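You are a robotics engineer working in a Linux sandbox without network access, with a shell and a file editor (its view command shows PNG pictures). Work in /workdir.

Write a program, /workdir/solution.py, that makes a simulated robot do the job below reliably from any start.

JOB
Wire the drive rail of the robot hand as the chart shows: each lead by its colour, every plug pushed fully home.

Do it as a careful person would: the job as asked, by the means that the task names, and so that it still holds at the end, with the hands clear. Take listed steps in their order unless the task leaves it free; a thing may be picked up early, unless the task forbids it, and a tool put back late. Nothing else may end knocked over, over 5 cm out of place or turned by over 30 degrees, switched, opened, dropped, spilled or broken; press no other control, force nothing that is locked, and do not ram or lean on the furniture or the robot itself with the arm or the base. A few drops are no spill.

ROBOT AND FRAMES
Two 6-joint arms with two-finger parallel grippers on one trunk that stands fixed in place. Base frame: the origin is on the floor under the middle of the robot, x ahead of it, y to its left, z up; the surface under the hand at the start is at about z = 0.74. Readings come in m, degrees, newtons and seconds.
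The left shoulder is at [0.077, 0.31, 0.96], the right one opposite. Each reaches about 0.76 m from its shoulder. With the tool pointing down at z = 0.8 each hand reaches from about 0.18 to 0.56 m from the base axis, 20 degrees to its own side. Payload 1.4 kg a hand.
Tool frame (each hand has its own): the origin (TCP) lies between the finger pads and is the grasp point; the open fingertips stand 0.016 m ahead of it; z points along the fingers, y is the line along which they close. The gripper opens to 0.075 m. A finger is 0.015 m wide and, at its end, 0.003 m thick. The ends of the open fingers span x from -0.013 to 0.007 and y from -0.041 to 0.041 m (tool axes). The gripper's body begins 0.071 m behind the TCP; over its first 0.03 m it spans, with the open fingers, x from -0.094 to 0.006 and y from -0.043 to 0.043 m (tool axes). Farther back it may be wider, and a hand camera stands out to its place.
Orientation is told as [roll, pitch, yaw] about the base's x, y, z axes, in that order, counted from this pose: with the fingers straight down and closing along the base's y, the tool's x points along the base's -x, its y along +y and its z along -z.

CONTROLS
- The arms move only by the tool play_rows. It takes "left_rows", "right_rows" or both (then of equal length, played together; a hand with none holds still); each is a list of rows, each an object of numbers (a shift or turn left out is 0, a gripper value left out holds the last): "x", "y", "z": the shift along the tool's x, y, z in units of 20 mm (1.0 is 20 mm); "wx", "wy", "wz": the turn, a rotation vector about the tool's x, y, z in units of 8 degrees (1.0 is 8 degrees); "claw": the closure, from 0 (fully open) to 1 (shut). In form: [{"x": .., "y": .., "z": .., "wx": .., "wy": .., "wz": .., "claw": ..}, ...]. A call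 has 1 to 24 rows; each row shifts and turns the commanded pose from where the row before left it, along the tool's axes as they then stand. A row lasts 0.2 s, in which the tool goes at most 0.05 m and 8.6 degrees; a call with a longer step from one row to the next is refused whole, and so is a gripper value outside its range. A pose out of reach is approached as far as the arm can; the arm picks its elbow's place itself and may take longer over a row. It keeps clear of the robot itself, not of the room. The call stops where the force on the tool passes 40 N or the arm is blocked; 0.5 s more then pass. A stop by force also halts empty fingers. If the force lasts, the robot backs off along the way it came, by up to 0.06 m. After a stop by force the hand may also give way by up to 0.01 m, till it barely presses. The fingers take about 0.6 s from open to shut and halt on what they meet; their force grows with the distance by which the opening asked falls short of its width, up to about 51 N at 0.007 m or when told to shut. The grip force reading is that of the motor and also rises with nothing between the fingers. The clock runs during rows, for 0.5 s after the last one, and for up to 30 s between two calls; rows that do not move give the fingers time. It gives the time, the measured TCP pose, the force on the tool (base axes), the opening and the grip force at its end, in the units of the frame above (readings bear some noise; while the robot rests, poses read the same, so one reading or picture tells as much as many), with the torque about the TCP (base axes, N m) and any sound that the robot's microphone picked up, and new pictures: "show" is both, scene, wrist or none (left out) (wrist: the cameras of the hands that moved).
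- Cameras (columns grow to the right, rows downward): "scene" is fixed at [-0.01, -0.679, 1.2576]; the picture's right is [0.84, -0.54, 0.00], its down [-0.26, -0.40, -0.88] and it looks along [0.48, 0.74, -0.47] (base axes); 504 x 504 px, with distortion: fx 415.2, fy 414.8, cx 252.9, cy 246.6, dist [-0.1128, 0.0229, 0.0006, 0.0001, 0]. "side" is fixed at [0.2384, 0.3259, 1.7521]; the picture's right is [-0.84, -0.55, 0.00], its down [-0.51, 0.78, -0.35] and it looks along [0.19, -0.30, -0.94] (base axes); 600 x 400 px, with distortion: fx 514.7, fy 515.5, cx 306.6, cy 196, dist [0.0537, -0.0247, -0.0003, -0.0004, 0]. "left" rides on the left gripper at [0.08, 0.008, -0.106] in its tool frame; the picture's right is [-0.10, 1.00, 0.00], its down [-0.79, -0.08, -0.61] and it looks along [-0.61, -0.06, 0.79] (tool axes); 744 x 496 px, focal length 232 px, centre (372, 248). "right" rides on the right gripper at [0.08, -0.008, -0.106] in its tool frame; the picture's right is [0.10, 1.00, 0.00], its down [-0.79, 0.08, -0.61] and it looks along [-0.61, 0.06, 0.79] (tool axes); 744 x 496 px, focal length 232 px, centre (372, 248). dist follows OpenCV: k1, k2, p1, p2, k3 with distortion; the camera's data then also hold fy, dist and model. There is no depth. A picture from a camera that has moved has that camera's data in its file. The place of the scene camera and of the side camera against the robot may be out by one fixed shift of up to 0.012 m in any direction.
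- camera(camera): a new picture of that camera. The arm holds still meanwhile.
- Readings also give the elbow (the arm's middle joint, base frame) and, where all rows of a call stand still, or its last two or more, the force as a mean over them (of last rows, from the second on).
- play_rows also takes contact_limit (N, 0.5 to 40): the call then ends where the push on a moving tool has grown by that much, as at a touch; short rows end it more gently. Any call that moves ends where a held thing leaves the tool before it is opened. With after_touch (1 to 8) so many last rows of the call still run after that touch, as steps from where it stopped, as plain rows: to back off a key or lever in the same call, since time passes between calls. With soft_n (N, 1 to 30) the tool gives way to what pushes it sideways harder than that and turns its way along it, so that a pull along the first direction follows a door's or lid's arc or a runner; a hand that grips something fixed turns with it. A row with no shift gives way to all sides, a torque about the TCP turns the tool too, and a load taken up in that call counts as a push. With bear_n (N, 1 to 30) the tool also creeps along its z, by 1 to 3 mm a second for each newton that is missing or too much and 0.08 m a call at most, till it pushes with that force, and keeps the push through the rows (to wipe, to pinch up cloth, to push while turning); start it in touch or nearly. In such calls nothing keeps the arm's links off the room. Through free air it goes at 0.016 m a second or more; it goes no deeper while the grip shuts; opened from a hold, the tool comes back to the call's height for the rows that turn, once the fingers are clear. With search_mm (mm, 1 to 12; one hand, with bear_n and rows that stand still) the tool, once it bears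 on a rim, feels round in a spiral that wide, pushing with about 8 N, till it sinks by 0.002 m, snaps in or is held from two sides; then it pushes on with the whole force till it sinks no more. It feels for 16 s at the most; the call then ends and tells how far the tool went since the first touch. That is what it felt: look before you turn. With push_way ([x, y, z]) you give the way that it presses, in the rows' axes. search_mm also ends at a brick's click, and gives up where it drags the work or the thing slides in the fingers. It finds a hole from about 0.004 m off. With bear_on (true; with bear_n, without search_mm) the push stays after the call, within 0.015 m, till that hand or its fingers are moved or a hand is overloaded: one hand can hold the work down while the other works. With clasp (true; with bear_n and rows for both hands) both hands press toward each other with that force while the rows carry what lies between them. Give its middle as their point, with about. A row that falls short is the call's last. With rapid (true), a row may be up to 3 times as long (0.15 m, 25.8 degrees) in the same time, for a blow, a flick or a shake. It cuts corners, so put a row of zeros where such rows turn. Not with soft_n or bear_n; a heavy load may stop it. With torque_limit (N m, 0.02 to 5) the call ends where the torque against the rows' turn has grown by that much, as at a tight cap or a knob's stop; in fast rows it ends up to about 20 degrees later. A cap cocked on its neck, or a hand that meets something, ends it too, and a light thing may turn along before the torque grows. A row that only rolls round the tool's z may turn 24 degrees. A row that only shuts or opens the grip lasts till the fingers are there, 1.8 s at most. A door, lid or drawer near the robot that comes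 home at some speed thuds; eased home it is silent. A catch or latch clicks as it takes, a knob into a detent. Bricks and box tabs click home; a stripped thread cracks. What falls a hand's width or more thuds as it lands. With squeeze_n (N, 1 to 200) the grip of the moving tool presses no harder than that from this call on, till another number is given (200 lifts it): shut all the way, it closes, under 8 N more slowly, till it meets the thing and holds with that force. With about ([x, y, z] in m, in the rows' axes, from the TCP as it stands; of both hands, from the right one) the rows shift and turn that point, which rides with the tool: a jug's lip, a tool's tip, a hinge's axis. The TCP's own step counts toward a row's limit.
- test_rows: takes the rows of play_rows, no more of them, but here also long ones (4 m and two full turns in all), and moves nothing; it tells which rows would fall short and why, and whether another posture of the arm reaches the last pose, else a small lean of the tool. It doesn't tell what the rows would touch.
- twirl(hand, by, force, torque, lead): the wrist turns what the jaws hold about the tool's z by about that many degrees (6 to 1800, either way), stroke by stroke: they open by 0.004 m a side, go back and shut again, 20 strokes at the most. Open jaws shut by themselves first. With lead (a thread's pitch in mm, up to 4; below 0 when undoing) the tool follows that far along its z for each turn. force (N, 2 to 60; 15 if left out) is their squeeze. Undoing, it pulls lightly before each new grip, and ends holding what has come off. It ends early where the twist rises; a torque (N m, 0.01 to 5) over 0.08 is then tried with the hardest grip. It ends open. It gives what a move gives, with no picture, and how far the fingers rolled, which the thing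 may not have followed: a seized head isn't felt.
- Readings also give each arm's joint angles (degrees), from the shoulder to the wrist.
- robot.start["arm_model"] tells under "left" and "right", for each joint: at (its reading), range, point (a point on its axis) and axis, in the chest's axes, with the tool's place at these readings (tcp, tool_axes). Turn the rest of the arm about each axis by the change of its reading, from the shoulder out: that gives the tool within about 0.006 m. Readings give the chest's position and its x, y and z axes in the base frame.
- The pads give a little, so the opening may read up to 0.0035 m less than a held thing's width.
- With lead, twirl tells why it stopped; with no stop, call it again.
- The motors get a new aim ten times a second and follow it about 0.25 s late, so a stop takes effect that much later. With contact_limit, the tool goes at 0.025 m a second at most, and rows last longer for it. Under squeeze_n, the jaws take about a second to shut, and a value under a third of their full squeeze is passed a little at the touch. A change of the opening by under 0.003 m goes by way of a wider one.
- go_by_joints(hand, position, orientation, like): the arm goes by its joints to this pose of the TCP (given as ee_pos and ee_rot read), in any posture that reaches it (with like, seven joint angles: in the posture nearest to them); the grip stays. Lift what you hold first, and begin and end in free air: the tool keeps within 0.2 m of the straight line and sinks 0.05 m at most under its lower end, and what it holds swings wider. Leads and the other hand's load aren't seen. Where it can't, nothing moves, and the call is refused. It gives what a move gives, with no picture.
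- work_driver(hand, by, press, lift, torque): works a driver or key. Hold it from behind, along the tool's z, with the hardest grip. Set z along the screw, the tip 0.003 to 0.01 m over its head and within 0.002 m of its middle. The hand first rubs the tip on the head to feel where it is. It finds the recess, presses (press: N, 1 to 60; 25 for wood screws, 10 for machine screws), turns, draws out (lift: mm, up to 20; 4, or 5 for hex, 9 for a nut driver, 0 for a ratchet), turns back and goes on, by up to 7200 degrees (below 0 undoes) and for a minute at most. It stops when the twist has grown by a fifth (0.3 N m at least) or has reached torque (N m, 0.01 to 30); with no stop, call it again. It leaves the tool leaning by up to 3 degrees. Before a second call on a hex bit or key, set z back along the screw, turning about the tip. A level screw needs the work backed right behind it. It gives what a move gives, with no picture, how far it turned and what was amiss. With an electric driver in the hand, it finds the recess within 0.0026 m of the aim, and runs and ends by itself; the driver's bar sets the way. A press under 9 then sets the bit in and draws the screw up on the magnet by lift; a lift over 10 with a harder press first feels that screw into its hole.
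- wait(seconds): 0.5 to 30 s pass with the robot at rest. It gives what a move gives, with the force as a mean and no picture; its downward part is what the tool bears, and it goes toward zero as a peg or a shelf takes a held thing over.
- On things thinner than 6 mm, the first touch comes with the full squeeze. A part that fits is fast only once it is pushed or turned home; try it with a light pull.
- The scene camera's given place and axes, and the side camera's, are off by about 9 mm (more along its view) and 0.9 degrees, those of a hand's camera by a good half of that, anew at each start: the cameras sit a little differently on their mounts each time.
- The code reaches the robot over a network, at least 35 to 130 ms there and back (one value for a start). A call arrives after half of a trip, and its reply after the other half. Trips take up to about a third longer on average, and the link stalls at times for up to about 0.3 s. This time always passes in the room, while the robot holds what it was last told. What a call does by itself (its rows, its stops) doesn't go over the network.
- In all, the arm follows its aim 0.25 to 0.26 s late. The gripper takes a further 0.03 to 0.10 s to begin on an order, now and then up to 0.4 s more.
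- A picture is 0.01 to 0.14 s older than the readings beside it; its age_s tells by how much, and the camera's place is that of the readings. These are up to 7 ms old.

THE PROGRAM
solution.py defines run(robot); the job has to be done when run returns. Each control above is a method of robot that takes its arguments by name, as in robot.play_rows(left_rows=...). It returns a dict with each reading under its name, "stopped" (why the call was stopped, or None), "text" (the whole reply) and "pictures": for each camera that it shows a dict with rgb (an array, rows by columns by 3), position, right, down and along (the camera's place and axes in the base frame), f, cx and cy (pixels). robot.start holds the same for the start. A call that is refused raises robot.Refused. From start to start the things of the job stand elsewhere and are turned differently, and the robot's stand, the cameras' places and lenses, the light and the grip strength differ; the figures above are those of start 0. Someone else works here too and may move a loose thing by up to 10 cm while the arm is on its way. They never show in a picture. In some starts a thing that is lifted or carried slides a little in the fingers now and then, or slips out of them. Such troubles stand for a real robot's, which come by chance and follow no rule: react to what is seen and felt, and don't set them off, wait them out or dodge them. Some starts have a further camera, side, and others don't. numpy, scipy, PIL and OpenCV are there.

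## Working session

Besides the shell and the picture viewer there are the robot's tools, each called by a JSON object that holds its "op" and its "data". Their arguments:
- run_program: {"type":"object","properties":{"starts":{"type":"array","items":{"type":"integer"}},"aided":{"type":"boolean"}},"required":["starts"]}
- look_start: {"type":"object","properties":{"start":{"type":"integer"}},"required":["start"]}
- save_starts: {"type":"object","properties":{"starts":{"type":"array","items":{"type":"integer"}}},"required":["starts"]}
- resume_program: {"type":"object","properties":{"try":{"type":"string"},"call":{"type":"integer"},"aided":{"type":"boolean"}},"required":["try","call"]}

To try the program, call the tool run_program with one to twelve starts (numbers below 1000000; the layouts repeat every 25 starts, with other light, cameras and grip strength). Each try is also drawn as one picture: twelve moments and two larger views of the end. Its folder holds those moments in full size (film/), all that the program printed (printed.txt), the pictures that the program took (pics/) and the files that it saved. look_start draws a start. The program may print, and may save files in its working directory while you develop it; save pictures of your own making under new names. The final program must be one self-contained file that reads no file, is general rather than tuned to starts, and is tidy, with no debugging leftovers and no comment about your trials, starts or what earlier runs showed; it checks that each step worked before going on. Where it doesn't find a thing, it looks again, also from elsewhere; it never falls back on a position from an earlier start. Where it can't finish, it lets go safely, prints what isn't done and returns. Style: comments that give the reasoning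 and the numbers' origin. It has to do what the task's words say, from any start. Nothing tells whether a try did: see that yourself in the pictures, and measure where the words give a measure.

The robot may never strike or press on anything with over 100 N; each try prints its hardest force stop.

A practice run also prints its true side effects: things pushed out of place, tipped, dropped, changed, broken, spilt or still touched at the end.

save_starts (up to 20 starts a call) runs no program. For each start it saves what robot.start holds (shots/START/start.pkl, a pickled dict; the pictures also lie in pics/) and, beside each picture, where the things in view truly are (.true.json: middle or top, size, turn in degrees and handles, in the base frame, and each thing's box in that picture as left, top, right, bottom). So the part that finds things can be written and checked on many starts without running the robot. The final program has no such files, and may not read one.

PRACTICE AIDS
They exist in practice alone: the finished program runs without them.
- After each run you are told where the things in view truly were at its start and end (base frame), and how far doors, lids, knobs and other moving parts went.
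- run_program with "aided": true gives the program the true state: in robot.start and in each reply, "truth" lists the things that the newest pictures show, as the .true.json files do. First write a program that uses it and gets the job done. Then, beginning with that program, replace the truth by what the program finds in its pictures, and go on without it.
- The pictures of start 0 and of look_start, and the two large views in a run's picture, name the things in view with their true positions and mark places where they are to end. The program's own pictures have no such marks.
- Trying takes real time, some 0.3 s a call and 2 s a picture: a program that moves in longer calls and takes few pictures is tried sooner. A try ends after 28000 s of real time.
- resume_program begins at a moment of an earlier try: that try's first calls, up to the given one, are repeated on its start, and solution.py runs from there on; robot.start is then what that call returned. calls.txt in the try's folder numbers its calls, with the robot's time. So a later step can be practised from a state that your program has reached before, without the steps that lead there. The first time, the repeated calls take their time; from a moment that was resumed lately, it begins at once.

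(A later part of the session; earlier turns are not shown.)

{"op": "run_program", "data": {"starts": [4]}}

```text
start 4: the program ran to its end; ended at 678 s after 642 calls; force stops 0; side effects: none; picture: runs/011_start4/film.png
truly, at the start (base frame, m): red lead middle [0.348, 0.41, 0.743]; red plug middle [0.456, 0.429, 0.747], turned -93.0 degrees; red plug middle [0.453, 0.381, 0.747], turned -93.0 degrees; yellow lead middle [0.275, 0.216, 0.743]; yellow plug middle [0.374, 0.248, 0.747], turned -85.0 degrees; yellow plug middle [0.378, 0.201, 0.747], turned -85.0 degrees; blue lead middle [0.325, 0.116, 0.743]; blue plug middle [0.418, 0.149, 0.747], turned -85.0 degrees; blue plug middle [0.422, 0.101, 0.747], turned -84.0 degrees; green lead middle [0.354, 0.034, 0.743]; green plug middle [0.441, 0.048, 0.747], turned -97.0 degrees; green plug middle [0.436, 0.001, 0.747], turned -97.0 degrees; green lead middle [0.282, -0.083, 0.743]; green plug middle [0.368, -0.062, 0.747], turned -92.0 degrees; green plug middle [0.366, -0.11, 0.747], turned -92.0 degrees; green lead middle [0.326, -0.185, 0.743]
truly, at the end (base frame, m): red lead middle [0.462, 0.272, 0.775]; red plug middle [0.481, 0.17, 0.78], turned -93.0 degrees; red plug middle [0.482, 0.385, 0.78], turned -89.0 degrees; yellow lead middle [0.405, 0.231, 0.769]; yellow plug middle [0.484, 0.307, 0.78], turned -90.0 degrees; yellow plug middle [0.482, 0.131, 0.78], turned -90.0 degrees; blue lead middle [0.394, 0.163, 0.761]; blue plug middle [0.481, 0.234, 0.78], turned -90.0 degrees; blue plug middle [0.484, 0.093, 0.78], turned -90.0 degrees; green lead middle [0.399, 0.027, 0.77]; green plug middle [0.483, 0.055, 0.78], turned -90.0 degrees; green plug middle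 [0.483, -0.002, 0.78], turned -90.0 degrees; green lead middle [0.399, -0.067, 0.768]; green plug middle [0.483, -0.042, 0.78], turned -91.0 degrees; green plug middle [0.483, -0.096, 0.78], turned -91.0 degrees; green lead middle [0.401, -0.181, 0.767]
it [-2.1 -0.8  4.1] fa [ 0.1 -2.6 -0.1] share 0.72 F [-2.6 -0.6  0. ] w 14.9 n 16  
638 r probe: [ -11.7 -669.8   44.1] [0.1 0.3 0. ] tip [ 1.3 -0.8  3.5] fit [ 1.1 -0.1  4.3] fa [-0.  -1.8  0.7] share 0.64 F [-2.8 -0.2  2.4] w 14.9 n 15  
639 r near: [ -15.  -669.    41.6] [0.  0.2 0.2] tip [-2.   0.1  1.1] fit [-2.2  0.7  1.5] fa [-0.1 -1.4  0.7] share 0.68 F [ 2.   0.4 -2.6] w 14.9 n 16  
642 r probe: [ -11.  -668.6   42.3] [0.  0.2 0.1] tip [2.  0.4 1.7] fit [1.8 1.  2.7] fa [-0.1 -2.2  0.5] share 0.71 F [-0.2  0.5  0.7] w 14.9 n 15  
644 r near: [ -15.2 -669.9   41.2] [ 0.2 -0.   0.1] tip [-2.2 -0.9  0.7] fit [-2.4 -0.1  1.4] fa [ 0.1 -2.   0.8] share 0.69 F [ 4.1  0.4 -1.7] w 14.9 n 16  
646 r probe: [ -11.7 -671.    42.9] [ 0.4  0.2 -0. ] tip [ 1.3 -2.   2.3] fit [ 1.1 -1.4  3.3] fa [ 0.2 -2.3  0.6] share 0.73 F [-2.  -0.1  2. ] w 14.9 n 15  
648 r near: [ -13.8 -671.1   41. ] [ 0.2 -0.3 -0.1] tip [-0.8 -2.1  0.5] fit [-1.  -1.6  1.3] fa [ 0.2 -2.4  0.3] share 0.74 F [1.8 0.1 0.8] w 14.9 n 15  
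650 r probe: [  -9.6 -669.    39.8] [ 0.3 -0.2  0.2] tip [ 3.4  0.  -0.6] fit [ 3.1  0.7 -0.1] fa [ 0.2 -1.9  0.8] share 0.72 F [-6.1  0.3 -1.8] w 14.9 n 15  
651 r F8: [  -9.2 -668.9   40. ] [0.3 0.3 0.2] tip [ 3.8  0.2 -0.5] fit [ 3.6  0.8 -0.1] fa [ 0.  -1.4  0.8] share 0.76 F [-6.7 -0.5 -4.9] w 14.9 n 15  
653 r F11: [  -8.7 -668.8   40. ] [0.3 0.3 0.2] tip [ 4.3  0.2 -0.6] fit [ 4.1  1.  -0. ] fa [-0.  -1.5  1.1] share 0.67 F [-7.6 -0.5 -5.4] w 14.9 n 15  
654 r F14: [  -7.6 -668.8   40.1] [0.3 0.2 0.1] tip [ 5.4  0.3 -0.5] fit [ 5.2  1.  -0.1] fa [ 0.1 -1.2  0.9] share 0.68 F [-11.   -0.9  -7.7] w 14.9 n 15  
656 r F17: [  -5.5 -668.8   40.1] [0.3 0.2 0.1] tip [ 7.5  0.2 -0.5] fit [ 7.2  0.7 -1.1] fa [0.1 0.4 0.6] share 0.53 F [-8.3  1.1 -9.2] w 14.9 n 16  
658 r F20: [  -4.1 -668.8   40. ] [0.3 0.1 0.1] tip [ 8.9  0.2 -0.5] fit [8.6 0.6 0.3] fa [ 0.  -1.9  0.5] share 0.55 F [-13.5  -0.9  -9.8] w 14.9 n 16  
659 r F23: [  -3.1 -668.8   40.1] [0.5 0.3 0.1] tip [ 9.9  0.2 -0.5] fit [9.7 1.1 0.7] fa [ 0.2 -2.4  1.2] share 0.65 F [-16.9   1.5  -9.8] w 14.9 n 15  
661 r F26: [  -0.  -668.8   40.1] [ 0.5 -0.   0.1] tip [13.   0.2 -0.4] fit [12.6  0.9  1.5] fa [ 0.4 -3.8  0.9] share 0.54 F [-14.5  -0.3  -9.7] w 14.9 n 15  ['heard: snap']
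664 r relax: [  -0.3 -668.8   40.1] [0.5 0.6 0.1] tip [12.7  0.2 -0.5] fit [12.4  1.1  1.7] fa [ 0.5 -3.7  1. ] share 0.62 F [  3.6   0.1 -10.6] w 14.9 n 14  
  end [] real 1506
  end [] real 1509
  end [] real 1515
real 1515
```

View /workdir/runs/011_start4/film.png

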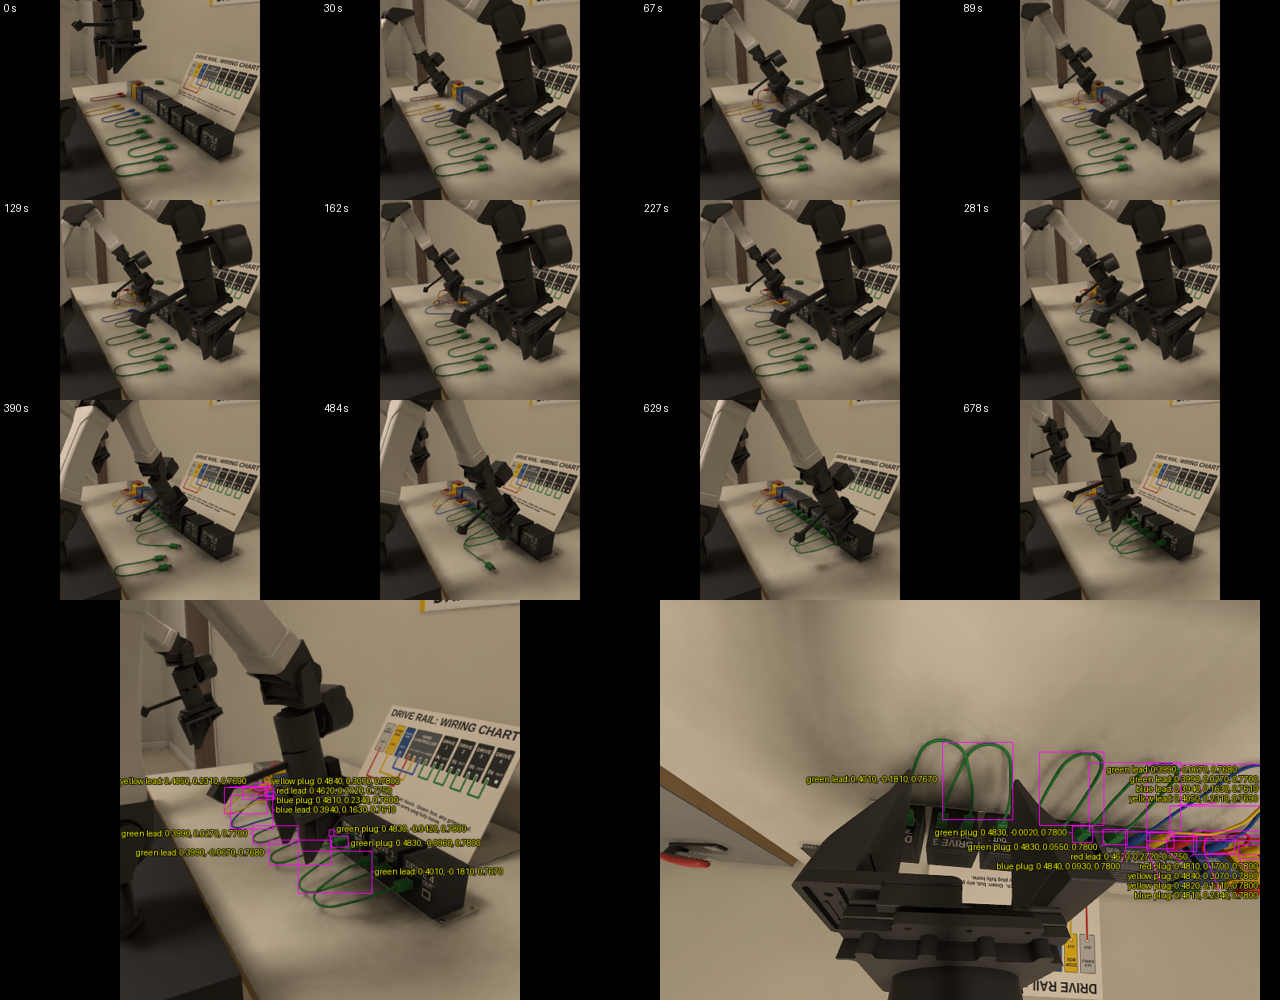

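```bash
cd /workdir && ls runs/011_start4 | head -8 && wc runs/011_start4/printed.txt && cut -c1-210 runs/011_start4/printed.txt | sed 's/  */ /g; s/\[ /[/g' | head -120
```

```text
calls.txt
d001.png
d002.png
d003.png
d004.png
d005.png
d006.png
d007.png
  306  9533 44547 runs/011_start4/printed.txt
== ('red', 0, 216)
 red first ['[-39.9 -4.4 6.6] [0. -0. -2.6]'] real 37
28 l hover: [-26.5 -5.1 6.7] [-0. -0.9 -3.1] found 1 F [0.9 -0.5 3.3] w 27.6 n 25 
31 l shut: [-27.6 -5.2 7.3] [0. -0.1 -2.9] share 0.83 heel 1.70 free -0.69 held [-12.9 0.1 22.4] F [0.4 -0.1 0.9] w 12.2 n 18 
34 l standoff: [-26.8 1.2 39.4] [-0.4 0.1 -0.2] tip [-16.8 1.2 -1.1] fit [-16.8 1.2 -1. ] fa [-0.4 0.1 -0.1] share 0.88 F [-4.1 -1.2 1.3] w 12.2 n 19 
35 l near: [-11.6 0.3 41.5] [0. -0.2 -0.3] tip [-1.6 0.2 1.1] fit [-1.7 0.4 0.8] fa [0. 0.8 -0. ] share 0.88 F [-5.2 -1. 1.3] w 12.2 n 16 
37 l probe: [-6.9 -0. 40.1] [0.2 -0.2 -0.1] tip [3.1 -0. -0.4] fit [3. -0. -0.5] fa [0.2 0.6 -0.1] share 0.73 F [0.5 1.5 -1.6] w 12.2 n 15 
39 l F8: [-5.3 -0. 40.1] [0.3 -0. -0.2] tip [4.7 -0.1 -0.4] fit [4.6 -0.3 0. ] fa [0.3 -0.3 -0.5] share 0.76 F [-8.6 0. -0.1] w 12.2 n 15 
40 l F11: [-3.9 -0.1 40.2] [0.1 0.2 -0.1] tip [6.1 -0.1 -0.4] fit [6. -0.4 0.4] fa [0.1 -0.5 -0.6] share 0.71 F [-13.8 -3.3 -0.7] w 12.2 n 15 
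42 l F14: [-3.1 -0.1 40.2] [0.1 0.4 -0.2] tip [6.9 -0.1 -0.4] fit [6.8 -0.4 0.4] fa [0.1 -0.4 -0.6] share 0.78 F [-13.8 -0.8 -2.6] w 12.2 n 15 
43 l F17: [-1.5 -0.5 40. ] [0.3 0.4 -0.2] tip [8.5 -0.5 -0.6] fit [8.4 -0.5 -0.4] fa [0.3 0.6 -0.3] share 0.75 F [-15.6 0.3 -0.6] w 12.2 n 14 
44 l F20: [2. -0.5 40.1] [0.3 -0.1 -0.3] tip [12. -0.5 -0.4] fit [12. -0.4 -0.5] fa [0.3 0.7 -0.2] share 0.78 F [-15.3 -1.2 -4.9] w 12.2 n 13 ['heard: snap']
46 l relax: [1.3 -0.1 40.2] [0.4 0.2 0.1] tip [11.3 -0.1 -0.3] fit [11.2 -0.1 -0.1] fa [0.4 0.4 0.2] share 0.75 F [1.9 1.3 -0.9] w 12.2 n 13 
51 l seated: [0.7 0. 40.4] [0. 0.2 -0.1] off [0.7 0. -0.1] share 0.98 F [-3.2 -2.3 -2. ] w 74.9 n 32 
 red second ['[-33.5 46.5 6.6] [-0. 0.8 -4.3]'] real 80
53 l hover: [-19.3 45.3 6.6] [0.1 -1.6 -5. ] found 1 F [0.2 -1.2 3. ] w 28.1 n 16 
56 l shut: [-20.6 46.2 7.2] [0. -0.1 -4.4] share 0.83 heel 2.03 free -0.13 held [-12.5 0.2 22.6] F [-2.4 -2.3 1.6] w 12.5 n 15 
61 l standoff: [-26.7 -206. 41.9] [2.2 -1.1 -0.1] tip [-16.7 9.9 1.5] fit [-17. 9.8 1.6] fa [2.2 -1.5 -0.4] share 0.91 F [-5.9 1. 1.8] w 12.5 n 30 
63 l near: [-11.8 -214.9 41.8] [0.5 -0.5 -0.3] tip [-1.8 1. 1.4] fit [-2. 0.8 1.9] fa [0.6 -1.7 -0.8] share 0.84 F [-4.3 1.6 0.8] w 12.5 n 27 
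65 l probe: [-6.4 -215.8 40.2] [0.1 -0.6 -0.1] tip [3.6 0.2 -0.2] fit [3.3 -0.1 -0.1] fa [0.1 -0.9 -0.7] share 0.88 F [-1.8 1.6 -1. ] w 12.5 n 26 
67 l F8: [-4.9 -215.8 40.3] [0.2 0.1 -0.1] tip [5.1 0.2 -0.2] fit [4.9 -0. 0.8] fa [0.3 -1.7 -0.6] share 0.86 F [-10.1 1.6 -0.9] w 12.5 n 25 
68 l F11: [-4.4 -215.8 40.4] [-0.1 0.3 -0.1] tip [5.6 0.2 -0.2] fit [5.5 -0.2 0.5] fa [-0.1 -1. -0.8] share 0.92 F [-12.3 1.9 -1.3] w 12.5 n 25 
70 l F14: [-3.1 -215.7 40.4] [-0. 0.4 -0.2] tip [6.9 0.2 -0.2] fit [6.7 -0.1 0.2] fa [-0. -0.5 -0.9] share 0.81 F [-13.1 0.1 -0.5] w 12.5 n 26 
71 l F17: [-0.9 -215.8 40.4] [-0.2 0.4 -0.1] tip [9.1 0.2 -0.2] fit [8.9 -0. 0.2] fa [-0.3 -0.2 -0.5] share 0.84 F [-10.1 1.2 -0.2] w 12.5 n 24 
73 l F20: [1.2 -215.8 40.4] [-0.2 -0. -0. ] tip [11.2 0.2 -0.1] fit [11. -0.1 0.3] fa [-0.2 -0.8 -0.6] share 0.71 F [-13.2 -0.2 -0.1] w 12.5 n 25 ['heard: snap']
75 l relax: [1.2 -215.8 40.4] [-0.2 0.6 -0.1] tip [11.2 0.2 -0.2] fit [10.9 -0.2 -0.1] fa [-0.3 0.3 -0.8] share 0.66 F [-4.6 0.7 -1.7] w 12.5 n 24 
== ('yellow', 78, 254)
 yellow first ['[-118.6 -184.4 6.9] [0. 1.1 4. ]', '[-122.4 -136.7 6.4] [0. 1.4 4.5]'] real 134
82 l hover: [-110.2 -135.7 7. ] [0.1 0.9 4.6] found 1 F [0. 1.2 3. ] w 28.1 n 31 
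85 l shut: [-109.4 -137. 7.6] [-0.1 -0. 3.6] share 0.88 heel 1.93 free -0.54 held [-13.3 -0.2 22.6] F [-2.2 0.2 2.8] w 12.2 n 27 
88 l standoff: [-32.4 -81.9 38.4] [-0.4 0.7 0.1] tip [-18.4 -3.9 -2.3] fit [-18.3 -3.8 0.8] fa [-0.4 -4.1 0.2] share 0.66 F [-3.7 -0.1 2.1] w 12.2 n 23 
89 l near: [-15.7 -79.4 40.7] [-0.2 -0.2 -0.2] tip [-1.7 -1.5 0.2] fit [-1.7 -1.3 1.1] fa [-0.2 -2. -0. ] share 0.53 F [-4.8 -0.3 1.1] w 12.2 n 21 
91 l probe: [-10.9 -78.3 40.3] [-0.1 -0.1 -0. ] tip [3.1 -0.3 -0.1] fit [3.1 -0.4 0.3] fa [-0.1 -1.4 -0.1] share 0.58 F [-2.6 0.6 -1.1] w 12.2 n 21 
93 l F8: [-8. -78.3 40.4] [0.1 -0.3 -0.2] tip [6. -0.4 -0.1] fit [5.9 -0.2 -0.3] fa [0.1 -0.2 0.1] share 0.45 F [-7.7 0. -1.7] w 12.2 n 21 
94 l F11: [-5.5 -78.3 40.3] [0. -0.3 -0.2] tip [8.5 -0.4 -0.1] fit [8.5 -0. 3.8] fa [-0. -5.1 0.3] share 0.42 F [-11.9 0.8 -2.3] w 12.2 n 21 
96 l F14: [-4.1 -78.3 40.4] [0. 0. -0.2] tip [9.9 -0.3 -0.1] fit [9.8 0. 2.9] fa [0. -4. 0.1] share 0.40 F [-15.6 0.3 0.7] w 12.2 n 20 
98 l F17: [-2.1 -78.3 40.5] [0. 0.2 -0.2] tip [11.9 -0.3 -0. ] fit [12. -0.1 2.2] fa [-0. -2.7 0.2] share 0.40 F [-12.5 -0.5 -1. ] w 12.2 n 19 
99 l F20: [0.4 -78.3 40.5] [0.1 -0. -0.2] tip [14.4 -0.3 0. ] fit [14.5 -0. 2.5] fa [0. -2.9 0.2] share 0.36 F [-20.1 0.8 1.3] w 12.2 n 19 ['heard: snap']
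101 l relax: [0.3 -78.3 40.6] [0.1 0.2 -0.2] tip [14.3 -0.3 0. ] fit [14.3 -0. 1.3] fa [0.1 -1.7 0.2] share 0.42 F [-1. 1.2 1.1] w 12.2 n 19 
106 l seated: [0. -78. 40.5] [0. 0. 0.] off [0. 0. 0.] share 0.00 F [4.5 0.3 -0.7] w 74.9 n 30 
 yellow second ['[-104.6 -192.4 6.3] [0. 1.4 -50.3]'] real 185
109 l hover: [-99. -209.5 7.4] [0.1 0.3 -51.9] found 1 F [-0.3 0.2 3.3] w 28.6 n 0 
112 l shut: [-99.4 -209.2 7.5] [-0. -0.1 -52.3] share 0.91 heel 2.22 free -0.38 held [-14.1 -0.2 23.6] F [1. 0.4 -0.7] w 12.5 n 0 
115 l standoff: [-28.1 -246. 40.8] [2.6 -1. -0. ] tip [-14.1 8. 0.5] fit [-14.3 8.2 1.4] fa [2.6 -2.9 0. ] share 0.97 F [-1.5 0.8 2.4] w 12.5 n 26 
117 l near: [-16.7 -253.9 40.4] [0.4 -0.1 -0.4] tip [-2.7 -0. -0. ] fit [-2.8 0.2 1. ] fa [0.4 -2.2 -0.3] share 0.98 F [-1.9 0.6 1.3] w 12.5 n 27 
119 l probe: [-10.6 -254.3 40.1] [-0.1 -0.2 -0.1] tip [3.4 -0.3 -0.3] fit [3.3 -0.2 0.4] fa [-0.1 -1.8 -0.3] share 0.92 F [-3.8 0.5 0.2] w 12.5 n 27 
121 l F8: [-8.1 -254.3 40.1] [-0.3 -0.2 -0.1] tip [5.9 -0.3 -0.4] fit [5.8 0. 0.2] fa [-0.3 -1.5 0. ] share 0.95 F [-8.2 1.7 -1. ] w 12.5 n 24 
122 l F11: [-5.1 -254.3 40.1] [-0.4 -0.3 -0.1] tip [8.9 -0.3 -0.3] fit [8.9 0.1 0.8] fa [-0.4 -2.6 0.1] share 0.99 F [-6.6 -0.3 -2.5] w 12.5 n 23 
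124 l F14: [-3.9 -254.3 40.2] [-0.3 -0. -0.2] tip [10.1 -0.3 -0.3] fit [10.1 -0.1 0.6] fa [-0.4 -1.9 -0.1] share 0.92 F [-13.1 1.6 -1.3] w 12.5 n 24 
125 l F17: [-2.7 -254.2 40.3] [-0.5 0.5 -0.3] tip [11.3 -0.3 -0.4] fit [11.2 -0. 0.6] fa [-0.5 -1.5 -0.2] share 1.00 F [-9.2 -1.5 2.4] w 12.5 n 24 
127 l F20: [1.3 -254.3 40.3] [-0.5 -0.2 -0.1] tip [15.3 -0.3 -0.2] fit [15.2 -0.1 0.6] fa [-0.6 -2. -0.2] share 0.90 F [-8.3 -2.8 -2.8] w 12.5 n 22 ['heard: snap']
129 l relax: [1.2 -254.2 40.3] [-0.4 0.3 -0.2] tip [15.2 -0.3 -0.3] fit [15.1 -0.2 0.5] fa [-0.4 -1.3 -0.4] share 0.94 F [3.6 -1.9 0.5] w 12.5 n 22 
== ('blue', 151, 292)
 blue first ['[-83.3 -236.9 6.6] [0.1 1.5 3.1]'] real 247
136 l hover: [-65.3 -234.8 7. ] [0. 0.2 5.5] found 1 F [0.6 0.3 2.6] w 27.6 n 32 
138 l shut: [-65.2 -234.6 7. ] [0. -0. 6.2] share 0.52 heel 1.99 free -0.76 held [-12.4 0.5 22.9] F [-3. 2.3 3.5] w 12.5 n 27 
141 l standoff: [-33.3 -197.8 43.2] [-9.8 0.3 -5. ] tip [-19.4 -48. 2.6] fit [-19.4 -47.4 2.4] fa [-9.8 0.4 -4.2] share 0.47 F [-6.5 -10.6 0. ] w 12.5 n 23 
143 l near: [-26.2 -196.4 40.3] [-9.9 1.5 -5.7] tip [-12.3 -46.8 -0.6] fit [-12.3 -46.4 -1.1] fa [-9.9 2. -5. ] share 0.47 F [-8.3 -12.9 0.9] w 12.5 n 14 
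145 l probe: [-18.6 -197.2 42.3] [-10.5 1. -6.3] tip [-4.7 -47.7 1.6] fit [-4.7 -47.3 1.6] fa [-10.5 0.7 -5.7] share 0.49 F [-9.2 -13. -2.7] w 12.5 n 7 
147 l near: [-26. -196. 38.3] [-10.4 1.7 -6.4] tip [-12.1 -46.5 -2.6] fit [-12.1 -46.4 -2.9] fa [-10.3 1.9 -6. ] share 0.49 F [0.8 -14.4 0.3] w 12.5 n 14 
149 l probe: [-18.5 -196.7 40.8] [-10.3 0.9 -6.5] tip [-4.6 -47.3 0. ] fit [-4.6 -46.8 -0.2] fa [-10.3 1. -5.7] share 0.50 F [-7.7 -14.3 -0.5] w 12.5 n 7 
151 l near: [-22.4 -195.4 39.8] [-10. 1.7 -5.1] tip [-8.5 -45.6 -1.2] fit [-8.5 -45.1 -1.7] fa [-10. 2.1 -4.2] share 0.51 F [3.7 -14.1 -7.3] w 12.5 n 8 
153 l probe: [-16.7 -196.3 43.8] [-10.1 0.7 -6.1] tip [-2.8 -46.8 3.1] fit [-2.8 -46.7 3.3] fa [-10.1 -0.1 -5.9] share 0.54 F [-2.9 -13.7 -1.1] w 12.5 n 7 
155 l near: [-24.9 -195.3 40.7] [-10.4 1.3 -6. ] tip [-11. -45.7 -0.1] fit [-11. -45.7 -0.2] fa [-10.4 1.2 -5.8] share 0.48 F [-1.7 -12.4 -6.7] w 12.5 n 8 
157 l probe: [-16.9 -195.9 43.7] [-10.3 0.7 -6.3] tip [-3. -46.5 3.1] fit [-3. -46.1 3.4] fa [-10.3 -0.1 -5.7] share 0.48 F [-7.7 -14.8 -1.6] w 12.5 n 7 
159 l near: [-29. -195.4 41.2] [-10.3 1.3 -7.4] tip [-15.1 -46.2 0.3] fit [-15.1 -46.2 0.2] fa [-10.3 1.4 -7.2] share 0.54 F [4.4 -13.3 -3.6] w 12.5 n 29 
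162 l probe: [-18.7 -196.4 41.9] [-9.9 1. -6.4] tip [-4.8 -47. 1.2] fit [-4.7 -46.8 0.8] fa [-9.8 1.5 -6.1] share 0.51 F [-7.9 -12.3 0. ] w 12.5 n 7 
164 l near: [-26.4 -195.5 37. ] [-9.8 1.8 -6.2] tip [-12.5 -46. -3.9] fit [-12.5 -45.4 -4.8] fa [-9.7 3. -5.4] share 0.49 F [2.8 -13.4 -2.2] w 12.5 n 36 
166 l probe: [-18.2 -196.3 39.7] [-9.9 0.9 -6.2] tip [-4.2 -46.8 -1. ] fit [-4.3 -46.6 -1.1] fa [-9.9 0.7 -6. ] share 0.47 F [-7.5 -13.5 1. ] w 12.5 n 7 
168 l near: [-22.8 -194.7 40.5] [-9.6 1.7 -4.8] tip [-8.9 -44.9 -0.4] fit [-9. -44.9 -0.4] fa [-9.6 1.2 -4.7] share 0.52 F [1.9 -15.8 -4. ] w 12.5 n 8 
170 l probe: [-18.8 -195.8 44.6] [-10. 0.7 -6.2] tip [-4.8 -46.3 3.9] fit [-4.8 -46.1 3.8] fa [-9.9 0.4 -5.8] share 0.52 F [-4.3 -15.6 -2.9] w 12.5 n 8 
 blue first ['[-68.6 -213. 7. ] [-0. 1.1 -9.8]'] real 397
178 l hover: [-56.3 -214.8 7.5] [0. 0.5 -9. ] found 1 F [-0.3 -0.9 2.5] w 28.3 n 41 
181 l shut: [-56.7 -217.7 7. ] [0. 0.1 -13.3] share 0.85 heel 5.05 free 1.18 held [-6.6 -0.9 22.8] F [0.3 0. 3.3] w 12.5 n 38 
184 l standoff: [-33. -164.4 38.4] [-2.4 0.3 -1.6] tip [-19. -13.8 -2.2] fit [-19.1 -14. -3.1] fa [-2.4 2.3 -2.3] share 0.23 F [-5.6 -1.2 1.5] w 12.2 n 26 
 blue first ['[-104.9 -166.4 6.3] [0. 0.8 12.7]'] real 429
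192 l hover: [-87.4 -162.5 3.8] [0.2 7.5 12. ] found 1 F [0.3 0. 3.2] w 28.6 n 23 
195 l shut: [-87.4 -166.6 8.6] [-0. -0.2 11.3] share 0.72 heel 4.27 free -2.21 held [-8.4 -0.2 21. ] F [1.3 -1. 1.3] w 12.5 n 21 
197 l standoff: [-33.1 -152.5 37.7] [-0.1 1.2 0.1] tip [-19.1 -1.4 -3.1] fit [-19.2 -1.4 -2.6] fa [-0.1 -0.1 0.3] share 0.84 F [-5.5 0.4 2.1] w 12.5 n 27 
198 l near: [-16.4 -152.3 40. ] [-0.2 0.4 0.2] tip [-2.4 -1.3 -0.6] fit [-2.3 -1.6 -0.6] fa [-0.2 1.3 -0.2] share 0.48 F [-5.1 0.5 1.1] w 12.5 n 24 
201 l probe: [-11.4 -151.6 39.3] [-0.1 0.3 -0.2] tip [2.6 -0.7 -1.3] fit [2.6 -1.1 -1.1] fa [-0.1 0.8 -0.7] share 0.55 F [-3.9 -0.6 0.2] w 12.5 n 24 
202 l near: [-16.2 -150.6 38. ] [0. 0.3 -0.1] tip [-2.2 0.4 -2.5] fit [-2.2 0.4 -3. ] fa [0. 1.8 -0.1] share 0.59 F [4.6 -0.7 -2.8] w 12.5 n 24 
205 l probe: [-11.4 -151.6 39.3] [-0. 0.1 -0.2] tip [2.6 -0.6 -1.2] fit [2.6 -0.5 -1.2] fa [-0. 1. -0.] share 0.54 F [-2.7 -0.3 -3.7] w 12.5 n 24 
206 l near: [-16.7 -150.1 39.7] [0.1 0.2 -0.1] tip [-2.7 0.9 -0.8] fit [-2.7 1. -1. ] fa [0.1 1.3 0.1] share 0.57 F [3.2 -0.5 -2.5] w 12.5 n 24 
208 l probe: [-12.9 -151.6 41.2] [0.3 0.5 -0.2] tip [1.1 -0.6 0.5] fit [1.1 -0.6 0.3] fa [0.3 1.9 -0.2] share 0.62 F [-7.4 1.3 -0.1] w 12.5 n 24 
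210 l near: [-15.6 -151.1 39.4] [0.1 0.1 -0.3] tip [-1.6 -0.2 -1.1] fit [-1.5 0.3 -1.4] fa [0.1 1.4 0.5] share 0.54 F [3.3 -0.8 -1.7] w 12.5 n 25 
213 l probe: [-12.3 -151.3 40.4] [0. 0.2 -0.3] tip [1.7 -0.4 -0.1] fit [1.7 -0.5 -0.1] fa [0. 0.5 -0.3] share 0.56 F [-7.6 -0.7 -0.7] w 12.5 n 24 
214 l near: [-15. -150.7 39.5] [-0. 0.2 -0.1] tip [-1. 0.3 -1. ] fit [-0.9 0.7 -1.6] fa [-0. 1.9 0.4] share 0.58 F [1.1 -0.7 -2.4] w 12.5 n 24 
217 l probe: [-12.1 -152. 40.1] [0.4 0.4 -0.2] tip [1.9 -1.1 -0.5] fit [1.9 -0.8 -0.8] fa [0.3 1.6 0. ] share 0.58 F [-7.7 1.7 -0.5] w 12.5 n 24 
218 l near: [-15. -151.4 36.7] [0.3 0.1 -0.2] tip [-1. -0.5 -3.8] fit [-1.2 -0.6 -2.9] fa [0.3 -2.6 -0.2] share 0.57 F [3.9 -0.7 -2.3] w 12.5 n 24 
221 l probe: [-9.5 -151.4 39.2] [-0. -0.1 -0.2] tip [4.5 -0.5 -1.3] fit [4.6 -0.9 -1.5] fa [-0. 1.3 -0.8] share 0.46 F [-3.4 0.6 1.3] w 12.5 n 23 
222 l F8: [-6.8 -151.4 39.4] [0.1 0. -0.2] tip [7.2 -0.4 -1.1] fit [7.2 -0.7 -1.6] fa [0.1 1.3 -0.6] share 0.51 F [-10.2 1.6 -3. ] w 12.5 n 22 
224 l F11: [-5.6 -151.4 39.4] [-0.1 0.5 -0.2] tip [8.4 -0.4 -1.2] fit [8.4 -0.3 -1.9] fa [-0.1 2.3 -0.1] share 0.56 F [-12.1 0.3 -1.9] w 12.5 n 22 
226 l F14: [-4.5 -151.3 39.4] [-0. 0.5 -0.3] tip [9.5 -0.4 -1.2] fit [9.5 -0.7 -2.1] fa [-0. 2.2 -0.7] share 0.50 F [-11.7 0.3 2.1] w 12.5 n 22 
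227 l F17: [-3.5 -151.3 39.4] [-0.1 0.5 -0.3] tip [10.5 -0.4 -1.2] fit [10.5 -0.7 -1.6] fa [-0.2 1.8 -0.9] share 0.48 F [-18.3 0.1 4. ] w 12.5 n 22 
228 l F20: [-2.3 -151.3 39.5] [0. 0.7 -0.3] tip [11.7 -0.4 -1.1] fit [11.4 -0.8 -4.1] fa [-0. 5.7 -0.9] share 0.48 F [-23.4 1.3 2.8] w 12.5 n 22 
230 l F23: [-2.1 -151.3 39.6] [0. 1. -0.3] tip [11.9 -0.4 -1.2] fit [11.6 -0.7 -3.7] fa [-0. 5.3 -0.8] share 0.43 F [-21. -1.2 4. ] w 12.5 n 22 
231 l F26: [-1.8 -151.3 39.6] [0. 1. -0.3] tip [12.2 -0.4 -1.1] fit [11.5 -0.5 -6.9] fa [-0. 9.9 -0.4] share 0.49 F [-21.2 -0.3 5.8] w 12.5 n 22 
233 l F29: [-1.3 -151.3 39.6] [-0.2 1. -0.4] tip [12.7 -0.4 -1.1] fit [12. -0.6 -6.7] fa [-0.3 9.9 -0.7] share 0.52 F [-24.7 -0.9 8. ] w 12.5 n 22 
235 l relax: [-2. -151.3 39.6] [-0.3 1. -0.3] tip [12. -0.4 -1.2] fit [11.5 -0.4 -5.1] fa [-0.3 7.3 -0.2] share 0.44 F [-0.9 -0.7 2.8] w 12.5 n 22 
240 l seated: [-4. -150.9 40.3] [-0. 0.2 -0. ] off [-4. 0.1 -0.2] share 0.52 F [3.4 0. -0.4] w 74.9 n 28 
 blue second ['[-80.4 -269.8 7. ] [-0.1 0.5 -44.4]'] real 589
242 l hover: [-72.5 -284.7 7.5] [0. 0.5 -44.6] found 1 F [-0.8 1.7 2.7] w 28.1 n 0 
245 l shut: [-72.6 -284.7 7.7] [-0. -0.1 -45.2] share 0.91 heel 3.02 free -0.40 held [-13. -0.1 23.5] F [-3.2 0.8 1.7] w 12.5 n 5 
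248 l standoff: [-28.4 -287.6 41.9] [2.1 -1. -0.5] tip [-14.4 4.3 1.6] fit [-14.8 4.5 2.5] fa [2.1 -3.2 -0.3] share 0.94 F [-4.3 2.8 2.4] w 12.5 n 28 
250 l near: [-14.9 -293. 41.5] [0.2 -0.6 -0.4] tip [-0.9 -1.1 1.2] fit [-1.1 -1.2 1.8] fa [0.2 -2.3 -0.6] share 0.92 F [-3.9 2.9 1.2] w 12.5 n 26 
252 l probe: [-10.7 -292. 40.5] [-0. 0. -0.1] tip [3.3 -0. -0. ] fit [3.1 0.1 0.6] fa [0. -1.5 -0.1] share 0.87 F [-5.9 1.4 -1. ] w 12.5 n 22 
254 l F8: [-7.8 -291.9 39.9] [-0.3 -0. -0.2] tip [6.2 0. -0.6] fit [5.9 0. -0.1] fa [-0.3 -1.2 -0.3] share 0.71 F [-10. 2.7 -2.1] w 12.5 n 21 
256 l F11: [-4.7 -292. 39.9] [-0.5 0.1 -0.1] tip [9.3 -0. -0.6] fit [9.1 0.2 1.1] fa [-0.5 -3.1 0.2] share 0.73 F [-7. -0.3 -2.9] w 12.5 n 21 
257 l F14: [-3.1 -292. 40. ] [-0.5 0.4 -0.1] tip [10.9 -0. -0.6] fit [10.7 -0.1 0.3] fa [-0.5 -1.9 -0.3] share 0.62 F [-14.4 2.2 -3. ] w 12.5 n 21 
258 l F17: [0.7 -292. 40.1] [-0.7 0.3 -0.1] tip [14.7 -0.1 -0.5] fit [14.5 -0.4 -1.1] fa [-0.7 0.3 -0.7] share 0.53 F [-14.6 2.2 -2.9] w 12.5 n 22 ['heard: snap']
260 l F20: [1.6 -292. 40.1] [-0.8 0.2 -0.2] tip [15.6 -0.1 -0.5] fit [15.4 -0.5 -0.8] fa [-0.8 -0.2 -0.8] share 0.63 F [-10.6 -2.4 -1. ] w 12.5 n 22 
262 l relax: [1.6 -292. 40.1] [-0.5 0.9 -0.2] tip [15.6 -0.1 -0.6] fit [15.5 -0.3 -0. ] fa [-0.5 -0.8 -0.5] share 0.56 F [-5.4 3.2 -0.2] w 12.5 n 22 
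== ('green', 330, 387)
 green first ['[-162.2 -684.9 6.2] [-0.1 0.6 -14.7]', '[-150.8 -638.4 6. ] [0.3 0.6 -14.7]', '[-86.3 -599.6 6.5] [0.8 -0.1 -4.1]', '[-83.2 -551.4 6.6] [0.4 -0.1 -4.7]', '[-130.3 -494.9 
270 l hover: [-42.1 -337.7 7.2] [0.3 -0.1 -6.3] found 1 F [-0.2 0. 3.5] w 28.3 n 33 
272 l shut: [-41.5 -336.9 7.3] [0.1 -0.1 -5.5] share 0.81 heel 1.94 free -1.13 held [-13.2 0.3 22.9] F [-2.6 1.9 1. ] w 15.1 n 30 
274 l standoff: [-29.7 -330.8 41.8] [0.1 -0.2 -0.1] tip [-16.7 -0.8 1.3] fit [-16.9 -1.5 1.9] fa [0.3 -1.9 -1. ] share 0.82 F [-4.1 2.9 1.2] w 14.9 n 29 
276 l near: [-14.5 -330.9 42.1] [0. -0.2 -0.1] tip [-1.5 -0.9 1.6] fit [-1.6 -1.2 1.8] fa [0.3 -0.8 -0.6] share 0.84 F [-2.8 1.1 1. ] w 14.9 n 31 
278 l probe: [-9.5 -329.6 40.5] [-0.2 0.1 -0.2] tip [3.5 0.3 -0. ] fit [3.4 0.2 0.1] fa [0.1 -0.2 -0.3] share 0.54 F [-0.6 -1.4 0.4] w 14.9 n 29 
```

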